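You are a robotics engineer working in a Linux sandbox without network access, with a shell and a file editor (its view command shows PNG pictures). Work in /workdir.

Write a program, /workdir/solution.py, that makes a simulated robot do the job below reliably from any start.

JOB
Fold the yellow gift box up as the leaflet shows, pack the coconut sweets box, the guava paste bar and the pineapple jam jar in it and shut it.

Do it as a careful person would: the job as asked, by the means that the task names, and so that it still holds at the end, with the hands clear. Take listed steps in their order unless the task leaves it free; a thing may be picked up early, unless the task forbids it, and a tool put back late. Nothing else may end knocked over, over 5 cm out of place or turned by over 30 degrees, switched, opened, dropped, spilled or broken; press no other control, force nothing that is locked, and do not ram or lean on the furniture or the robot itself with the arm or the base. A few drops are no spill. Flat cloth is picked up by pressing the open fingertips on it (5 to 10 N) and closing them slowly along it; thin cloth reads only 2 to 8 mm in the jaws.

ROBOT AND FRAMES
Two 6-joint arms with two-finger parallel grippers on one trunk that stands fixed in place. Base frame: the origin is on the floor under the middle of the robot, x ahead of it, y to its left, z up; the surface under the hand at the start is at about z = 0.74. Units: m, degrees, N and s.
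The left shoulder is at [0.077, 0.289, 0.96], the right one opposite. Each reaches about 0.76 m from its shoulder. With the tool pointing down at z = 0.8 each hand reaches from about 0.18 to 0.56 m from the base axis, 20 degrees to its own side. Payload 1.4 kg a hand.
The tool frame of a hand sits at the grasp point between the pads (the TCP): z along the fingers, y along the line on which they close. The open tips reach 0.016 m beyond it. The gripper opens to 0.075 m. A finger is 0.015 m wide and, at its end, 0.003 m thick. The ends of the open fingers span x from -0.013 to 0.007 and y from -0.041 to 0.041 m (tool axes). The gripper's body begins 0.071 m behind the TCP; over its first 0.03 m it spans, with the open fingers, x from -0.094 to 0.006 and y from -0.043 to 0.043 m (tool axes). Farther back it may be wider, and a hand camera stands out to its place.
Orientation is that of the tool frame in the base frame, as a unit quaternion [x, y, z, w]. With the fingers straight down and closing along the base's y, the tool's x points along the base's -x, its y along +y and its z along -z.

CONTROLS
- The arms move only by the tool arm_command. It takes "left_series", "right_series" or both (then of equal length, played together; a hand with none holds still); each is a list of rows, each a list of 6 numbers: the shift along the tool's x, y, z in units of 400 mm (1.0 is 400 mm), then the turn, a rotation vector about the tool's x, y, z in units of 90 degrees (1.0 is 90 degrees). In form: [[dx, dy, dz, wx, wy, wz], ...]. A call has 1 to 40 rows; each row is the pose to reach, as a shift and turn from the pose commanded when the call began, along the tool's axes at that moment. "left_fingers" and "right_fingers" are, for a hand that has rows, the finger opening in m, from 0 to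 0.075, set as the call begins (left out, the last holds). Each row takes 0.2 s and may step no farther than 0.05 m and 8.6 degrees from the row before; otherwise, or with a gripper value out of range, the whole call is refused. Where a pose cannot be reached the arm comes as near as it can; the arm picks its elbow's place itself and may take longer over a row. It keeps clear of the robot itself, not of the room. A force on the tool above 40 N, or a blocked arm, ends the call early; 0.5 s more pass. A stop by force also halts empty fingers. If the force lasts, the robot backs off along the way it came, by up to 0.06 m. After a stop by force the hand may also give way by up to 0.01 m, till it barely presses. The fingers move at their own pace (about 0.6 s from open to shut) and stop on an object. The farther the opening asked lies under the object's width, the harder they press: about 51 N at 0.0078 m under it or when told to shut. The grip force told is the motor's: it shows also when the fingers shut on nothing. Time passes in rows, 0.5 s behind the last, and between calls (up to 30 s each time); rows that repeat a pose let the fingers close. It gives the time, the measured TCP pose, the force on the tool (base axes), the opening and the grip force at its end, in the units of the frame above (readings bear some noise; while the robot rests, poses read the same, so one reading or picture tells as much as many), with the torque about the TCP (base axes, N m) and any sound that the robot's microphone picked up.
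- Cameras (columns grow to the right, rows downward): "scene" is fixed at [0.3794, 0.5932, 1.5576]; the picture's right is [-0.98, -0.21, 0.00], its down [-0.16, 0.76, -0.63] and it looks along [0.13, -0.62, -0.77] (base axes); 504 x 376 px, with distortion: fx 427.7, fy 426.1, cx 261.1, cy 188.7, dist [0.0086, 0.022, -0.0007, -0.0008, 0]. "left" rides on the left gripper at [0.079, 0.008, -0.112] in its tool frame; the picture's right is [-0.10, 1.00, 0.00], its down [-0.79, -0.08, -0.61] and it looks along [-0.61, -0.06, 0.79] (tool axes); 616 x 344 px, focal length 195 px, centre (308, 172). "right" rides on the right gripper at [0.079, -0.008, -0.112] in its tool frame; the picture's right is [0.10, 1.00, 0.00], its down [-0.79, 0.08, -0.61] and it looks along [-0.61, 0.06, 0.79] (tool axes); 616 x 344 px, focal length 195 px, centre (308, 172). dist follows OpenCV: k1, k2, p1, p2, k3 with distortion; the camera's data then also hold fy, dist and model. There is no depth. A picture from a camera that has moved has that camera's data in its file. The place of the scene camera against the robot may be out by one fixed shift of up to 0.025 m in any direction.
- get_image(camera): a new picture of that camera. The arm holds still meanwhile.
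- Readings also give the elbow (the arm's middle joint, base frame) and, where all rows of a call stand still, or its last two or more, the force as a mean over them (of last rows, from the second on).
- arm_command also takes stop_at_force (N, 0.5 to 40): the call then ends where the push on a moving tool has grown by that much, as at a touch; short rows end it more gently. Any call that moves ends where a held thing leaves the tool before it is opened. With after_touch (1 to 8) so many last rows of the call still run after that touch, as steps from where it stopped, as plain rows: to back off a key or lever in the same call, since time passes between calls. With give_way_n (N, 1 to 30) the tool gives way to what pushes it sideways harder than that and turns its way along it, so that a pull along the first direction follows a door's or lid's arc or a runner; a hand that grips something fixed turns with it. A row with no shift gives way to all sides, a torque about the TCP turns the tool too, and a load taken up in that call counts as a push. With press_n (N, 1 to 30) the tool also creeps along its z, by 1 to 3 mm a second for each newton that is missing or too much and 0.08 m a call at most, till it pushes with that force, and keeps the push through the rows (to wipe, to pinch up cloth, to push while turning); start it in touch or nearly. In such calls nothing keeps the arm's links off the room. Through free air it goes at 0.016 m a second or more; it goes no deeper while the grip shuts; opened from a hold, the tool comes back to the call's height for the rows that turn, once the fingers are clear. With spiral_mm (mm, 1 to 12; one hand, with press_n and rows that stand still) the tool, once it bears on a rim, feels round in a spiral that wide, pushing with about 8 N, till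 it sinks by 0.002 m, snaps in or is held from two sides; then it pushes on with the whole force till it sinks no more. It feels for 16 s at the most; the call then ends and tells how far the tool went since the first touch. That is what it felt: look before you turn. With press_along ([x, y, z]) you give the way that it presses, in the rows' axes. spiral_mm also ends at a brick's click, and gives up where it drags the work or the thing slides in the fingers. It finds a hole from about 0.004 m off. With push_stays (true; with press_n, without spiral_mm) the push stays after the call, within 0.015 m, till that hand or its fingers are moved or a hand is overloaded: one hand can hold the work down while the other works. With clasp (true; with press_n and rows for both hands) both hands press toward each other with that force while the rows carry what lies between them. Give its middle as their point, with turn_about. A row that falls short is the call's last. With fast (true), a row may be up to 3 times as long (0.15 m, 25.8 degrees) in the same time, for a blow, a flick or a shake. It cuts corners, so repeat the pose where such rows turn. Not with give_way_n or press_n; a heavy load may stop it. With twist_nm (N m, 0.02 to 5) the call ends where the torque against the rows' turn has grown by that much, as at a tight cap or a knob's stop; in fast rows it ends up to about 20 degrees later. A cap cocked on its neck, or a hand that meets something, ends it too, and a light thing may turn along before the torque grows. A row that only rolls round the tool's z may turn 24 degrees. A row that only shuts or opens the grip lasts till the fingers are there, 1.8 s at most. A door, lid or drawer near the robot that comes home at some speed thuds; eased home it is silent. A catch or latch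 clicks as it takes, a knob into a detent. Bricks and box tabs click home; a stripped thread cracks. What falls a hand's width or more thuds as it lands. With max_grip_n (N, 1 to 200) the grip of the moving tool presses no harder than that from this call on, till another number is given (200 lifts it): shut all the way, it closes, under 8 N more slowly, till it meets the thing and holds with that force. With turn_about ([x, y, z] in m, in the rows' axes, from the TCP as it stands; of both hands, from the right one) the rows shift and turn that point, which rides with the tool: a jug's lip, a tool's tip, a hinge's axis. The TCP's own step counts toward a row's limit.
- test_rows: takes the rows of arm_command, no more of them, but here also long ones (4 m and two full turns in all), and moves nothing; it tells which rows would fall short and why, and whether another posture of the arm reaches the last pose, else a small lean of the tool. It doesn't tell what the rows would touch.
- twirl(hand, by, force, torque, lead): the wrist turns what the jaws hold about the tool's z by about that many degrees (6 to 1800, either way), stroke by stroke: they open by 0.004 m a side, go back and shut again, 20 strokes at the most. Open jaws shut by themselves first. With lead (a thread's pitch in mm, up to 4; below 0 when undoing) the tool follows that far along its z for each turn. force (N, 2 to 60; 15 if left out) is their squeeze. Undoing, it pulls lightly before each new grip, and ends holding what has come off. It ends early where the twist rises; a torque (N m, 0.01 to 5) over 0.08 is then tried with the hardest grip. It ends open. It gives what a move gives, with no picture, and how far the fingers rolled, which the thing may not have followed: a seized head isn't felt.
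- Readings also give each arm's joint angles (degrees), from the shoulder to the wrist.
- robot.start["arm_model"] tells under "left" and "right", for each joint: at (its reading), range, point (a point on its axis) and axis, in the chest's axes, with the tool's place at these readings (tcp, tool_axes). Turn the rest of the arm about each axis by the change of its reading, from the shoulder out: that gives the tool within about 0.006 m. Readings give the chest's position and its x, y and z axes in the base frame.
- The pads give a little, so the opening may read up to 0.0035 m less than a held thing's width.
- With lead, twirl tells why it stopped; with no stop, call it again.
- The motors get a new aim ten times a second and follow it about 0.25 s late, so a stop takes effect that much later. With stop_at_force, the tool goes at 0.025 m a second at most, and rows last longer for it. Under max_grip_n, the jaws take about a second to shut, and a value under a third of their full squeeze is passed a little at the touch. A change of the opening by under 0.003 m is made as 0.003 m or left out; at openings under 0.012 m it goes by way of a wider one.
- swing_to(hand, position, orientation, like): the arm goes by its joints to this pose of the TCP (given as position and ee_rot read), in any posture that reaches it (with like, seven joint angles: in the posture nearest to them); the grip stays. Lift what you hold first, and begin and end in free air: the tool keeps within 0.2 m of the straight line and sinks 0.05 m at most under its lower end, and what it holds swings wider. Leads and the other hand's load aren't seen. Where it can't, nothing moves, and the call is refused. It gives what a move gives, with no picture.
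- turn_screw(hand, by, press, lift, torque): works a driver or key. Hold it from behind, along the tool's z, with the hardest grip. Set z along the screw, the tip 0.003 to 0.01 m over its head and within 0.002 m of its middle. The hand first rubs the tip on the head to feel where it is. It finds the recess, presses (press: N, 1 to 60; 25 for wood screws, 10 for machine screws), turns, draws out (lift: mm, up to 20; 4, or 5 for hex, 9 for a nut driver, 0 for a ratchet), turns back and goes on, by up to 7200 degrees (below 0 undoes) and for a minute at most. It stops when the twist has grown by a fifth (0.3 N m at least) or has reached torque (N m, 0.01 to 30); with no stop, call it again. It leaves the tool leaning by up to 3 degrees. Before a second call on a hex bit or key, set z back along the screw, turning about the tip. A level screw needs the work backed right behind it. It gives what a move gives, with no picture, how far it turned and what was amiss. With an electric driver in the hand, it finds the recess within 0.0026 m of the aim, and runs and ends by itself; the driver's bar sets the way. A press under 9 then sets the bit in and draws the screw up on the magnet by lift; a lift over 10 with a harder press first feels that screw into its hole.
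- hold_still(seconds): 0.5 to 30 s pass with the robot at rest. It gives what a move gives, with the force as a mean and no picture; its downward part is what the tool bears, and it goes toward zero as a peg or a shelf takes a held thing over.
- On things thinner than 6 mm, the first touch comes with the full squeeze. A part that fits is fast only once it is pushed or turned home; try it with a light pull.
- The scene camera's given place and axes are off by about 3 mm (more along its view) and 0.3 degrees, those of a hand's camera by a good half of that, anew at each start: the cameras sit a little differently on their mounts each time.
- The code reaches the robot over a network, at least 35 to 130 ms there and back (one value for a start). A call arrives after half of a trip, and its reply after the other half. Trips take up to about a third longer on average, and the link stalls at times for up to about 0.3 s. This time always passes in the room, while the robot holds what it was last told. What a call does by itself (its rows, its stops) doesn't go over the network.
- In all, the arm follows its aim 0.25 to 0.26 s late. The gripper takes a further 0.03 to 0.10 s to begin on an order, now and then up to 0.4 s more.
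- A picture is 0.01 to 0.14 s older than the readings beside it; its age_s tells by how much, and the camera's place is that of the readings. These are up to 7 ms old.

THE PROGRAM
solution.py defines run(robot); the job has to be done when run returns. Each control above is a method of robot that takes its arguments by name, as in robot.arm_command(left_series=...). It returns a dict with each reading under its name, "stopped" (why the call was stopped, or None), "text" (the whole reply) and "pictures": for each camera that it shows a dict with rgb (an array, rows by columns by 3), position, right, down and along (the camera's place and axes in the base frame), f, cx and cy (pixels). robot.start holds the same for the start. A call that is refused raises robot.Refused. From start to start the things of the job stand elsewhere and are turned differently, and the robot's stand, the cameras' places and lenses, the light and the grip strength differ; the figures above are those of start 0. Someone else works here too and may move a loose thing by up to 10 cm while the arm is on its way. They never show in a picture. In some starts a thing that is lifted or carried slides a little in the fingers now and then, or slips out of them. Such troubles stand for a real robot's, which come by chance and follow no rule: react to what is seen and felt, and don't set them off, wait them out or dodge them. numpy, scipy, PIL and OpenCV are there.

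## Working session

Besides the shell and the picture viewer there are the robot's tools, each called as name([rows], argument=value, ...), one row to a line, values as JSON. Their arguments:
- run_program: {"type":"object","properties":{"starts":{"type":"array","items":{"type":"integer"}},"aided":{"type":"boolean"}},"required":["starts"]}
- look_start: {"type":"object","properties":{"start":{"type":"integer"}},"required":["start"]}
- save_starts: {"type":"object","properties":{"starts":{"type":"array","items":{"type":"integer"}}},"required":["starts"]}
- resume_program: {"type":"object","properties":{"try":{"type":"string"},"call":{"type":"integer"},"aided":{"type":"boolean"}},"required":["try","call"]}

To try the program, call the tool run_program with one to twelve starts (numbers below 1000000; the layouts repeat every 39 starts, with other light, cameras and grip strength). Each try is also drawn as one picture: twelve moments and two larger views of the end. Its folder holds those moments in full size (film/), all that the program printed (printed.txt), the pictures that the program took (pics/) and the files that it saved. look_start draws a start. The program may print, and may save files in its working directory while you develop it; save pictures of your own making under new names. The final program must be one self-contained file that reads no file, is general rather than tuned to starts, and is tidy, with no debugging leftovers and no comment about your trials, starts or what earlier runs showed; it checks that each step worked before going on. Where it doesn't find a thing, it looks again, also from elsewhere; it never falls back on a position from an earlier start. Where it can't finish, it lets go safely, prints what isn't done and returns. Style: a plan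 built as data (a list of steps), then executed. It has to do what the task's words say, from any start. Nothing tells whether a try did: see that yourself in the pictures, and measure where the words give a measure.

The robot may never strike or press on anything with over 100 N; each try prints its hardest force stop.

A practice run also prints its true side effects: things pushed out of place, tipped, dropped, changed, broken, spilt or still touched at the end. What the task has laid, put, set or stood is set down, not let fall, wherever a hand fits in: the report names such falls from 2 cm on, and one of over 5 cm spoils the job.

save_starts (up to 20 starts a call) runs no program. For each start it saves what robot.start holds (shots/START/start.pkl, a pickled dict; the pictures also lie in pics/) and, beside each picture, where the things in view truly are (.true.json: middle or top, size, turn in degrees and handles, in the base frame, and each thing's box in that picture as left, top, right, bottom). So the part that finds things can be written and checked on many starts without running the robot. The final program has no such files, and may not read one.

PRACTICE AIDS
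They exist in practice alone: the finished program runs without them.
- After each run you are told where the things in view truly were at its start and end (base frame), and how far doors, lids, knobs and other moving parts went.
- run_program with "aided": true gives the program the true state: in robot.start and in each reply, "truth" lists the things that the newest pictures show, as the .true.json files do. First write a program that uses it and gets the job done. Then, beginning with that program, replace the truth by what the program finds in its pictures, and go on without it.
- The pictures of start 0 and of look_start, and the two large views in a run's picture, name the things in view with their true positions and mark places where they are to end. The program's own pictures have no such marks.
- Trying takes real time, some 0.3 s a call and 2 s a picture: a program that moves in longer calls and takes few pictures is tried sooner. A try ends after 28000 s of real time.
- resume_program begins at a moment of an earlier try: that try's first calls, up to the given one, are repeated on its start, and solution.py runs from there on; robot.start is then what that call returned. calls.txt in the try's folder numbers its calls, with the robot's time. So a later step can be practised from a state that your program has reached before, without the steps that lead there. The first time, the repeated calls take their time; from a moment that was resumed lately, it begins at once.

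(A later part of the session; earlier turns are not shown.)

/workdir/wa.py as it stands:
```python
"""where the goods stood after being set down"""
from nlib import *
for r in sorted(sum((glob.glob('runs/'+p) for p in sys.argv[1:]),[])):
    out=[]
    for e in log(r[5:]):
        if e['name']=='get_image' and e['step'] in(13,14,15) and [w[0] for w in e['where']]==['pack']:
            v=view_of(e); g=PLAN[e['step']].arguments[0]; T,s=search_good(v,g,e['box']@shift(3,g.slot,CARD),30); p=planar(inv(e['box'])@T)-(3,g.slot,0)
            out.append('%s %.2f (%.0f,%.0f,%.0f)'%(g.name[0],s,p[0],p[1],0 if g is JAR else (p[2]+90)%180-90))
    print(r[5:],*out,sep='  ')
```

```bash
cd /workdir && ls new && wc -l new/*.py && cat nmk
```

```text
a_geom.py
b_blank.py
c_see.py
d_arm.py
e_job.py
f_fold.py
g_pack.py
h_shut.py
i_plan.py
z_dev.py
  115 new/a_geom.py
   95 new/b_blank.py
  252 new/c_see.py
  207 new/d_arm.py
  259 new/e_job.py
  314 new/f_fold.py
  117 new/g_pack.py
   90 new/h_shut.py
   72 new/i_plan.py
   91 new/z_dev.py
 1612 total
#!/bin/bash
# ./nmk "last=3,run='070_start1',first=2" : dev build;  ./nmk final : tidy build
cd /workdir
if [ "$1" = final ]; then cat new/[a-y]_*.py > solution.py; else (cat new/*.py; echo "def run(robot): dev_run(robot,$1)") > solution.py; fi
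python3 -m py_compile solution.py; date
python3 - "$1" <<'P'
import sys,re,pickle
m=re.search(r"run='(\w+)',first=(\d+)",sys.argv[1])
if m: print('resume',m[1],pickle.load(open(f'/workdir/runs/{m[1]}/marks.pkl','rb'))[int(m[2])][0])
P
```

```bash
cd /workdir && ls runs | tail -15 && python3 wa.py '104*'
```

```text
099_start224
100_start225
101_start227
102_start227
103_start216
104_start231
104_start232
104_start233
104_start234
104_start235
104_start236
104_start237
104_start238
104_start239
104_start240
104_start231  c 0.91 (-2,-7,1)  g 0.63 (-4,-5,3)  p 0.66 (-3,2,0)
104_start232  c 0.91 (3,-4,0)  g 0.73 (-3,-3,0)  p 0.73 (3,3,0)
104_start233  c 0.92 (0,-5,3)  g 0.80 (3,-2,0)  p 0.67 (-6,5,0)
104_start234  c 0.89 (-3,-7,1)  g 0.71 (-4,-2,0)  p 0.72 (4,3,0)
104_start235  c 0.88 (-7,-4,3)  g 0.73 (-2,-3,4)  p 0.80 (-0,4,0)
104_start236  c 0.84 (-4,-3,2)  g 0.55 (2,-1,0)  p 0.77 (2,3,0)
104_start237  c 0.87 (-1,-6,1)  g 0.58 (2,-3,1)  p 0.56 (8,2,0)
104_start238  c 0.89 (-3,-8,2)  g 0.65 (-6,-4,1)  p 0.71 (4,5,0)
104_start239  c 0.88 (-2,-7,1)  g 0.78 (4,-1,1)  p 0.77 (7,2,0)
104_start240  c 0.90 (-2,-5,2)  g 0.73 (-1,-2,0)  p 0.70 (5,3,0)
```

```bash
cd /workdir && cat new/a_geom.py new/b_blank.py new/c_see.py
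```

```text
"""Folds a flat gift box with two arms, packs three sweets in it and shuts it.

Poses are 4 x 4 matrices in the base frame, in metres. The box's own frame has u toward the lid, v to its left
and z up; places on the box are written in millimetres and all angles in degrees.
"""
from collections import namedtuple
from contextlib import suppress

import cv2
import numpy as np
from numpy.linalg import inv, norm
from scipy.ndimage import map_coordinates
from scipy.optimize import least_squares
from scipy.spatial.transform import Rotation

HANDS = ("left", "right")
OTHER = {"left": "right", "right": "left"}
SIGN = {"left": 1, "right": -1}
TABLE = 0.74


class Trouble(Exception):
    """A step can't be carried on as it was begun."""


# ------------------------------------------------------------------ geometry

def unit(v):
    v = np.asarray(v, float)
    return v / (norm(v, axis=-1, keepdims=True) + 1e-12)


def cs(degrees):
    return np.cos(np.radians(degrees)), np.sin(np.radians(degrees))


def way(degrees):
    """Direction in a frame's x-z plane."""
    return np.insert(cs(degrees), 1, 0)


def spin(vector):
    return cv2.Rodrigues(np.array(vector, float))[0]


def rot(axis, degrees):
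    axis = np.eye(3)["xyz".index(axis)] if isinstance(axis, str) else axis
    return spin(np.radians(degrees) * unit(axis))


def rotvec(R):
    return Rotation.from_matrix(R[:3, :3]).as_rotvec()


def pose(position=(0, 0, 0), R=np.eye(3)):
    T = np.eye(4)
    T[:3, :3], T[:3, 3] = R, position
    return T


def shift(x=0, y=0, z=0):
    return pose(np.array([x, y, z]) / 1000)


def twist(x):
    return pose(x[:3], spin(x[3:6]))


def apply(T, points):
    return np.asarray(points) @ T[:3, :3].T + T[:3, 3]


def between(A, B, s):
    return pose(A[:3, 3] + s * (B[:3, 3] - A[:3, 3]), A[:3, :3] @ spin(s * rotvec(A[:3, :3].T @ B[:3, :3])))


def gap(A, B):
    """Distance (mm) and turn between two poses."""
    return 1000 * norm(A[:3, 3] - B[:3, 3]), np.degrees(norm(rotvec(A[:3, :3].T @ B[:3, :3])))


def place(x, y, yaw):
    """Pose of something that lies on the table."""
    return pose((x / 1000, y / 1000, TABLE), rot("z", yaw))


def planar(T):
    return np.array([1000 * T[0, 3], 1000 * T[1, 3], np.degrees(np.arctan2(T[1, 0], T[0, 0]))])


def aim(at, fingers, camera, side=0.0):
    """Hand pose with the fingertips at a place (mm). With side, it is the tip that lies so far along the tool's y."""
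    z = unit(fingers)
    y = unit(np.cross(z, camera))
    R = np.stack([np.cross(y, z), y, z], 1)
    return pose((np.array(at) - R @ (0, side, 16)) / 1000, R)


def poke(at, lean, heading, camera):
    """Hand pose with the fingers leaning toward one heading and the camera standing out toward another."""
    R = rot("z", heading) @ rot("y", -lean)
    return aim(at, R @ (0, 0, -1), R @ rot("z", camera - heading) @ (1, 0, 0))


def polar(r, angle, along=0.0, off=0.0):
    """Point in a crease's frame, on a flap that stands at an angle; off is toward the flap's outer face."""
    return r * way(angle) + off * way(angle - 90) + (0, along, 0)


def jaws(angle, r, along, slant=0.0, camera=1, off=0.0, tilt=None, side=0.0):
    """Hand pose in a crease's frame: the fingers lie in the flap's plane, or at tilt, and point at the crease."""
    R = rot("y", -(angle if tilt is None else tilt)) @ rot("z", slant)
    return aim(polar(r, angle, along, off), R @ (-1, 0, 0), R @ (0, camera, 0), side)


# ------------------------------------------------------------------ the blank

CARD = 2.7
CURLED, LOCKED = (55, 60), (83, 97)
Panel = namedtuple("Panel", "parent crease outward outline")


def cut_blank():
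    """Every panel with its parent, a point on its crease, the way from there into it, and its outline."""
    def both_halves(half):
        return half + [(u, -v) for u, v in half[::-1]]

    def arc(u, v, r, first, last, count):
        return [(u + r * cs(a)[0], v + r * cs(a)[1]) for a in np.linspace(first, last, count)]

    ear = [(60, 95), (104.5, 95), (103.5, 122), (91, 147), (63, 147), (60, 143.5)]
    inner = [(54, 156.2), (51, 206), (39.5, 206), (39, 209), (20, 209), (19.5, 206)]
    wing = [(109, 87.3), (208, 87.3), (194.5, 129.5), (156, 129.5), (135, 117), (119, 104), (111, 94)]
    panels = {
        "base": Panel(None, None, None, both_halves([(-56.5, 98.2), (56.5, 98.2)])),
        "front": Panel("base", (-56.5, 0), (-1, 0), both_halves([(-56.5, 95), (-107, 95)] + arc(-107, 0, 11, 90, 15, 4))),
        "back": Panel("base", (56.5, 0), (1, 0), both_halves([(56.5, 95), (107.5, 95)])),
        "lid": Panel("back", (107.5, 0), (1, 0), both_halves([(107.5, 87.3), (216, 87.3)])),
        "tuck": Panel("lid", (216, 0), (1, 0), both_halves([(216, 82.5)] + arc(238.5, 60.5, 22, 90, 0, 5))),
    }
    for side, s in SIGN.items():
        for name, parent, v, outline in (
                ("front ear", "front", 95, [(-u, v) for u, v in ear]),
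                ("back ear", "back", 95, ear),
                ("outer", "base", 98.2, [(-57, 98.2), (57, 98.2), (57, 149.3), (-57, 149.3)]),
                ("top", side + " outer", 149.3, [(-54, 149.3), (54, 149.3), (54, 156.2), (-54, 156.2)]),
                ("inner", side + " top", 156.2, inner + [(-u, v) for u, v in inner[::-1]]),
                ("wing", "lid", 87.3, wing)):
            panels[f"{side} {name}"] = Panel(parent, (0, s * v), (0, s), [(u, s * v) for u, v in outline])
    return panels


PANELS = cut_blank()


def panel_poses(angle):
    """How each panel has moved from where it lay in the flat blank."""
    poses = {"base": np.eye(4)}
    for name, panel in list(PANELS.items())[1:]:
        pivot = np.array([*panel.crease, CARD / 2]) / 1000
        R = rot((panel.outward[1], -panel.outward[0], 0), angle.get(name, 0))
        poses[name] = poses[panel.parent] @ pose(pivot - R @ pivot, R)
    return poses


def side_wall(side, outer, shape):
    return {side + " outer": outer, side + " top": shape[0], side + " inner": shape[1]}


def crease_frame(name, angle):
    """Frame of a panel's crease in the box: x where the panel would lie unfolded, y along the crease."""
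    panel = PANELS[name]
    heading = np.degrees(np.arctan2(panel.outward[1], panel.outward[0]))
    return panel_poses(angle)[panel.parent] @ shift(*panel.crease, CARD / 2) @ pose(R=rot("z", heading))


def carried_by(name, parent):
    return name is not None and (name == parent or carried_by(PANELS[name].parent, parent))


def rim_points(outline, spacing=5):
    """Points (m) along a panel's outline on its lower face, and the outline's direction there."""
    points, tangents = [], []
    for a, b in zip(np.array(outline), np.roll(outline, -1, 0)):
        count = max(1, round(norm(b - a) / spacing))
        points += [(*(a + (b - a) * (k + 0.5) / count), 0) for k in range(count)]
        tangents += [(*unit(b - a), 0)] * count
    return np.array(points) / 1000, np.array(tangents)


def face_points(outline, spacing=14):
    """Points (m) spread evenly over a panel."""
    grid = np.mgrid[-280:281:spacing, -280:281:spacing].reshape(2, -1).T + 0.5
    inside = [(u, v, CARD / 2) for u, v in grid if cv2.pointPolygonTest(np.float32(outline), (u, v), False) > 0]
    return np.reshape(inside, (-1, 3)) / 1000


FACES = {name: face_points(panel.outline) for name, panel in PANELS.items()}
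RIMS = {name: rim_points(panel.outline) for name, panel in PANELS.items()}
RIM_PANEL = np.concatenate([[name] * len(rim[0]) for name, rim in RIMS.items()])


def rims(box, angle):
    """The rim points of all panels in the base frame: on the lower and upper faces, and their directions."""
    poses = [(box @ T, RIMS[name]) for name, T in panel_poses(angle).items()]
    lower = np.concatenate([apply(T, rim[0]) for T, rim in poses])
    upper = np.concatenate([apply(T, rim[0] + (0, 0, CARD / 1000)) for T, rim in poses])
    return lower, upper, np.concatenate([rim[1] @ T[:3, :3].T for T, rim in poses])


# ------------------------------------------------------------------ seeing

def camera_pose(picture):
    axes = np.array([picture["right"], picture["down"], picture["along"]]).T
    return pose(picture["position"], Rotation.from_matrix(axes).as_matrix())


def sample(image, pixels, order=1):
    return map_coordinates(image, [pixels[..., 1], pixels[..., 0]], order=order, mode="constant")


class View:
    """A picture, its camera's pose, how far (mm, degrees) that pose may be out, and the hulls of the arms."""

    def __init__(self, picture, T, doubt, hulls):
        self.picture, self.given, self.T = picture, T, T
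        self.doubt = np.repeat([doubt[0] / 1000, np.radians(doubt[1])], 3)
        self.rgb = picture["rgb"].astype(np.float32)
        red, green, blue = smooth = np.moveaxis(cv2.GaussianBlur(self.rgb, (0, 0), 0.7), -1, 0)
        ink = cv2.morphologyEx(np.log(green + 8), cv2.MORPH_BLACKHAT, np.ones((9, 9)))
        self.shades, self.free = [*np.log(smooth + 8), cv2.GaussianBlur(ink, (0, 0), 2)], ~self.cover(hulls)
        self.yellow = self.rgb[..., :2].mean(-1) - self.rgb[..., 2]
        self.card = ((green - blue) > 0.36 * (green + blue + 12)) & (green > 0.55 * red)
        self.bare = ~self.card & self.free
        self.other = self.bare & (np.maximum(red, green) > 70)
        self.vote = self.card - 1.0 * self.other

    def project(self, points):
        """Pixels of points, and whether they lie before the camera."""
        c, local = self.picture, apply(inv(self.T), points)
        x, y = np.moveaxis(local[..., :2] / np.maximum(local[..., 2:], 0.01), -1, 0)
        if "dist" in c:
            k1, k2, p1, p2, k3 = c["dist"]
            r2 = x * x + y * y
            scale = 1 + r2 * (k1 + r2 * (k2 + r2 * k3))
            x, y = (x * scale + 2 * p1 * x * y + p2 * (r2 + 2 * x * x), y * scale + p1 * (r2 + 2 * y * y) + 2 * p2 * x * y)
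        return np.stack([c["cx"] - 0.5 + c["f"] * x, c["cy"] - 0.5 + c.get("fy", c["f"]) * y], -1), local[..., 2] > 0.02

    def shades_at(self, points):
        """Logarithms of the colours at points, with the darkness of fine print there, and whether they are in sight."""
        pixels, ahead = self.project(points)
        return np.stack([sample(shade, pixels) for shade in self.shades], -1), sample(self.free, pixels, 0) & ahead

    def cover(self, hulls):
        """The pixels that convex bodies would cover."""
        mask = np.zeros(self.rgb.shape[:2], np.uint8)
        for pixels, ahead in map(self.project, hulls):
            if ahead.sum() > 2:
                cv2.fillConvexPoly(mask, cv2.convexHull(np.round(np.clip(pixels[ahead], -4000, 4000)).astype(np.int32)), 1)
        return mask > 0

    def silhouette(self, lower, upper):
        """The pixels that the box would cover."""
        mask = np.zeros(self.card.shape, np.uint8)
        for face in (lower, upper):
            pixels, ahead = self.project(face)
            pixels = np.round(np.clip(pixels, -4000, 4000) * 8).astype(np.int32)
            for name in PANELS:
                outline = pixels[(RIM_PANEL == name) & ahead]
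                if len(outline) > 2:
                    cv2.fillPoly(mask, [outline], 1, shift=3)
        return cv2.morphologyEx(mask, cv2.MORPH_CLOSE, np.ones((3, 3), np.uint8))

    def edges(self, lower, upper, tangents, reach):
        """Match the box's silhouette to the yellow's edge, within reach (m).

        Gives the rim points that found an edge, their places, how their pixels move outward as they move,
        how far outward the edge lies, and how many rim points were in plain sight."""
        mask = self.silhouette(lower, upper)
        (low, ahead), high = self.project(lower), self.project(upper)[0]
        normals = unit(self.project(lower + tangents * 0.001)[0] - low) @ ((0, 1), (-1, 0))
        middle = (low + high) / 2
        beyond = 2.5 + np.abs(np.sum((high - low) * normals, 1, keepdims=True)) / 2
        normals *= np.where(sample(mask, middle + normals * beyond, 0), -1, 1)[:, None]
        outer = np.sum((high - low) * normals, 1, keepdims=True) > 0
        points, pixels = np.where(outer, upper, lower), np.where(outer, high, low)
        inside = np.all((pixels > 6) & (pixels < np.array(mask.shape[::-1]) - 7), 1)
        bare = [sample(mask, pixels + normals * step, 0) for step in (-3, 2, 5)]
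        k = np.flatnonzero(ahead & inside & (bare[0] > 0) & (bare[1] + bare[2] == 0))
        points, pixels, normals = points[k], pixels[k], normals[k]

        span = np.clip(reach * self.picture["f"] / norm(points - self.T[:3, 3], axis=1), 2, 40)
        steps = np.linspace(-1, 1, 41) * span[:, None]
        line = pixels[:, None] + steps[..., None] * normals[:, None]
        out = normals[:, None]
        fall = sample(self.yellow, line - 0.8 * out) - sample(self.yellow, line + 0.8 * out)
        fall *= sample(self.card, line - 2.5 * out, 0) & sample(self.other, line + 3 * out, 0)
        best = np.argmax(fall * (1 - 0.5 * np.linspace(-1, 1, 41) ** 2), 1)
        found = fall[np.arange(len(k)), best] > 10
        slopes = np.stack([np.sum((self.project(points + 1e-4 * e)[0] - pixels) * normals, 1) for e in np.eye(3)], 1) / 1e-4
        in_sight = np.all([sample(self.card | self.other, pixels + normals * step, 0) for step in (-3, 3)], 0)
        return k[found], points[found], slopes[found], steps[np.arange(len(k)), best][found], in_sight.sum()


def fit_box(views, box, angle, loose={}, reaches=(24, 16, 10, 6, 4, 3, 3), doubt=(30, 10)):
    """Fit the box's place, the loose creases and the cameras' small errors to the silhouettes in all views.

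    Loose tells by how much each such crease may have turned. Gives the place, the angles, and the numbers
    of rim points that agree and that were in sight."""
    start, own = dict(angle), 3 + len(loose)
    for view in views:
        view.T = view.given
    spread = np.concatenate([[doubt[0] / 1000] * 2, np.radians([doubt[1], *loose.values()])] + [v.doubt for v in views])
    moved = [np.array([carried_by(name, crease) for name in RIM_PANEL]) for crease in loose]
    x, origin = np.zeros(len(spread)), planar(box)
    for reach in reaches:
        shape, rows, misses, in_sight = rims(box, angle), [], [], 0
        creases = [box @ crease_frame(name, angle) for name in loose]
        for i, view in enumerate(views):
            k, points, slopes, miss, count = view.edges(*shape, reach / 1000)
            row = np.zeros((len(k), len(x)))
            row[:, :2], row[:, 2] = slopes[:, :2], np.cross(points - box[:3, 3], slopes)[:, 2]
            for j, crease in enumerate(creases):
                row[:, 3 + j] = -np.cross(points - crease[:3, 3], slopes) @ crease[:3, 1] * moved[j][k]
            R = view.T[:3, :3]
            row[:, own + 6 * i:own + 6 * i + 6] = -np.c_[slopes @ R, np.cross(points - view.T[:3, 3], slopes) @ R]
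            rows.append(row)
            misses.append(miss)
            in_sight += count
        J, miss, step = np.concatenate(rows), np.concatenate(misses), np.zeros(len(x))
        for scale in (reach / 2, reach / 3, reach / 4, reach / 5):
            weight = 1 / (scale ** 2 + (miss - J @ step) ** 2) / 4
            step = np.linalg.solve(J.T * weight @ J + np.diag(spread ** -2.0), J.T @ (weight * miss) - x / spread ** 2)
        x += step
        box = place(*(origin + np.r_[1000 * x[:2], np.degrees(x[2])]))
        angle = {**start, **{name: start[name] + np.degrees(x[3 + j]) for j, name in enumerate(loose)}}
        for i, view in enumerate(views):
            view.T = view.given @ twist(x[own + 6 * i:])
    return box, angle, int(np.sum(np.abs(miss - J @ step) < 1.2)), int(in_sight)


def search_box(views, near, angle, far, turn):
    """The place, up to so far from an expected one, at which most of the box falls on yellow."""
    points = np.concatenate([apply(T, FACES[name]) for name, T in panel_poses(angle).items()])
    best, votes = planar(near), [cv2.blur(view.vote, (3, 3)) for view in views]
    for view in views:
        view.T = view.given
    for far, turn, every, degrees in ((far, turn, 15, 5), (12, 4, 4, 2)):
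        shifts, yaws = every * np.arange(-(far // every), far // every + 1), np.arange(-turn, turn + 1, degrees)
        grid = np.stack(np.meshgrid(shifts, shifts, [0]), -1).reshape(-1, 3)
        scores = np.zeros((len(yaws), len(grid)))
        for i, yaw in enumerate(yaws):
            spots = apply(place(*(best + (0, 0, yaw))), points) + grid[:, None] / 1000
            for view, vote in zip(views, votes):
                pixels, ahead = view.project(spots)
                scores[i] += np.sum(sample(vote, pixels, 0) * ahead, 1)
        i, j = np.unravel_index(np.argmax(scores), scores.shape)
        best = best + grid[j] + (0, 0, yaws[i])
    return place(*best)


def scan_crease(views, box, angle, name):
    """The angles, with one crease set anew, that explain the pictures best. A rolled side wall is curled or locked."""
    def score(option):
        shape = rims(box, option)[:2]
        surprise = sum((0.3 if crease == name else 1) * abs(option[crease] - angle[crease]) for crease in angle)
        return sum(np.sum(view.vote[view.silhouette(*shape) > 0]) for view in views) - surprise

    options = [{name: a} for a in np.arange(0, 126, 5.0)]
    side = name.split()[0]
    if name.endswith("outer") and angle[side + " inner"]:
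        options = [side_wall(side, a, CURLED) for a in np.arange(35, 91, 5.0)] + [side_wall(side, 90, LOCKED)]
    return max(({**angle, **option} for option in options), key=score)


# A thing to pack: its size; its top's colour (red and blue against green), how far that may differ, and how much
# dark print the top bears; and its place along the box.
Good = namedtuple("Good", "name size colour spread ink slot")
COCONUT = Good("coconut sweets box", (72, 42, 30), (0.10, -0.17), (0.13, 0.11), 0.05, 53)
GUAVA = Good("guava paste bar", (72, 36, 24), (0.62, -0.15), (0.25, 0.15), 0, 1)
JAR = Good("pineapple jam jar", (43, 43, 39), (0.3, -1.1), (0.2, 0.65), 0, -52)
SURE, LIKELY = 0.55, 0.33


def foot_of(good):
    """Points round a thing's foot, and the outward directions there."""
    corners = [cs(a) for a in range(0, 360, 18)] if good is JAR else [(1, 1), (-1, 1), (-1, -1), (1, -1)]
    points, tangents = rim_points(np.multiply(corners, good.size[:2]) / 2, 9)
    return points, np.cross(tangents, (0, 0, 1))


def placed(poses, points):
    return np.einsum("nij,mj->nmi", poses[:, :3, :3], points) + poses[:, None, :3, 3]


def top_match(view, good, poses):
    """How well, from 0 to 1, the picture shows a thing's colour and print where each pose has its top."""
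    foot = foot_of(good)[0]
    shades, seen = view.shades_at(placed(poses, np.r_[0.8 * foot[::2], 0.4 * foot[::2]] + (0, 0, good.size[2] / 1000)))
    colour = np.exp(-0.5 * np.sum(((shades[..., :3:2] - shades[..., 1:2] - good.colour) / good.spread) ** 2, -1))
    colour *= seen & (shades.max(-1) > 4)
    ink = np.mean(colour * np.minimum(shades[..., 3], 0.2), 1)
    return np.minimum(0.25 + colour.mean(1), 1) * np.minimum((ink + 0.001) / (good.ink + 0.001), 1)


def edge_match(view, good, poses, across):
    """How well, from 0 to 1, the picture shows edges that run round a thing's top and foot in each pose."""
    def contrast(direction):
        ends = [foot + s * across / 1000 * direction for s in (-1, 1)]
        (one, one_seen), (two, two_seen) = (view.shades_at(placed(poses, np.r_[end + up, end])) for end in ends)
        return np.sum((one - two)[..., :3] ** 2, -1), one_seen & two_seen

    (foot, outward), up = foot_of(good), np.array([0, 0, good.size[2] / 1000])
    facing = np.sum((placed(poses, foot + outward) - placed(poses, foot)) * (view.given[:3, 3] - placed(poses, foot)), -1) > 0
    (step, seen), along = contrast(outward), contrast(np.cross(outward, (0, 0, 1)))[0]
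    support = np.where(seen, np.maximum(step - along, 0) / (step + along + 0.015), 0.2)
    return np.average(support, 1, np.c_[np.ones(facing.shape), 0.6 * facing])


def varied(T, far, every, rises, turns):
    """Poses on a grid around one."""
    shifts = every * np.arange(-(far // every), far // every + 1)
    grid = np.stack(np.meshgrid(shifts, shifts, rises), -1).reshape(-1, 3) / 1000
    poses = np.repeat([pose(T[:3, 3], rot("z", turn) @ T[:3, :3]) for turn in turns], len(grid), 0)
    poses[:, :3, 3] += np.tile(grid, (len(turns), 1))
    return poses


def fit_good(views, good, T):
    """The pose near a given one that explains all views best, and how well it explains the last of them."""
    for far, every, across in ((3, 3, 3), (3, 1.5, 2), (1, 1, 1.5)):
        poses = varied(T, far, every, (-every, 0, every), [0] if good is JAR else np.arange(-2, 3) * every)
        poses = poses[np.abs(poses[:, 2, 3] - TABLE - 0.005) < 0.007]
        scores = [edge_match(view, good, poses, across) * top_match(view, good, poses) for view in views]
        best = np.argmax(np.sum(scores, 0))
        T = poses[best]
    return T, scores[-1][best]


def fit_tipped(views, good, T):
    """The same for a thing that may also lie tipped, over the board's edge."""
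    fits = [fit_good(views, good, T)]
    if fits[0][1] < SURE:
        fits += [fit_good(views, good, T @ pose(R=rot(axis, tip))) for axis in "xy" for tip in (-13, 13)]
    return max(fits, key=lambda fit: fit[1] + 0.06 * (fit is fits[0]))


def search_good(view, good, near, far):
    """A thing's likeliest pose up to so far from a place, and how well it explains the picture."""
    poses = varied(near, far, 4, [0], [0])
    if good is not JAR:
        middle = good._replace(size=(30, 30, good.size[2]))
        poses = poses[np.argsort(-top_match(view, middle, poses))[:400]]
        poses = np.concatenate([poses @ pose(R=rot("z", turn)) for turn in range(0, 180, 10)])
    scores, found = edge_match(view, good, poses, 3) * top_match(view, good, poses), []
    for _ in range(5):
        best = poses[np.argmax(scores)]
        found.append(fit_good([view], good, best))
        scores[norm(poses - best, axis=1)[:, 3] < 0.008] = 0
    return max(found, key=lambda pair: pair[1])
```

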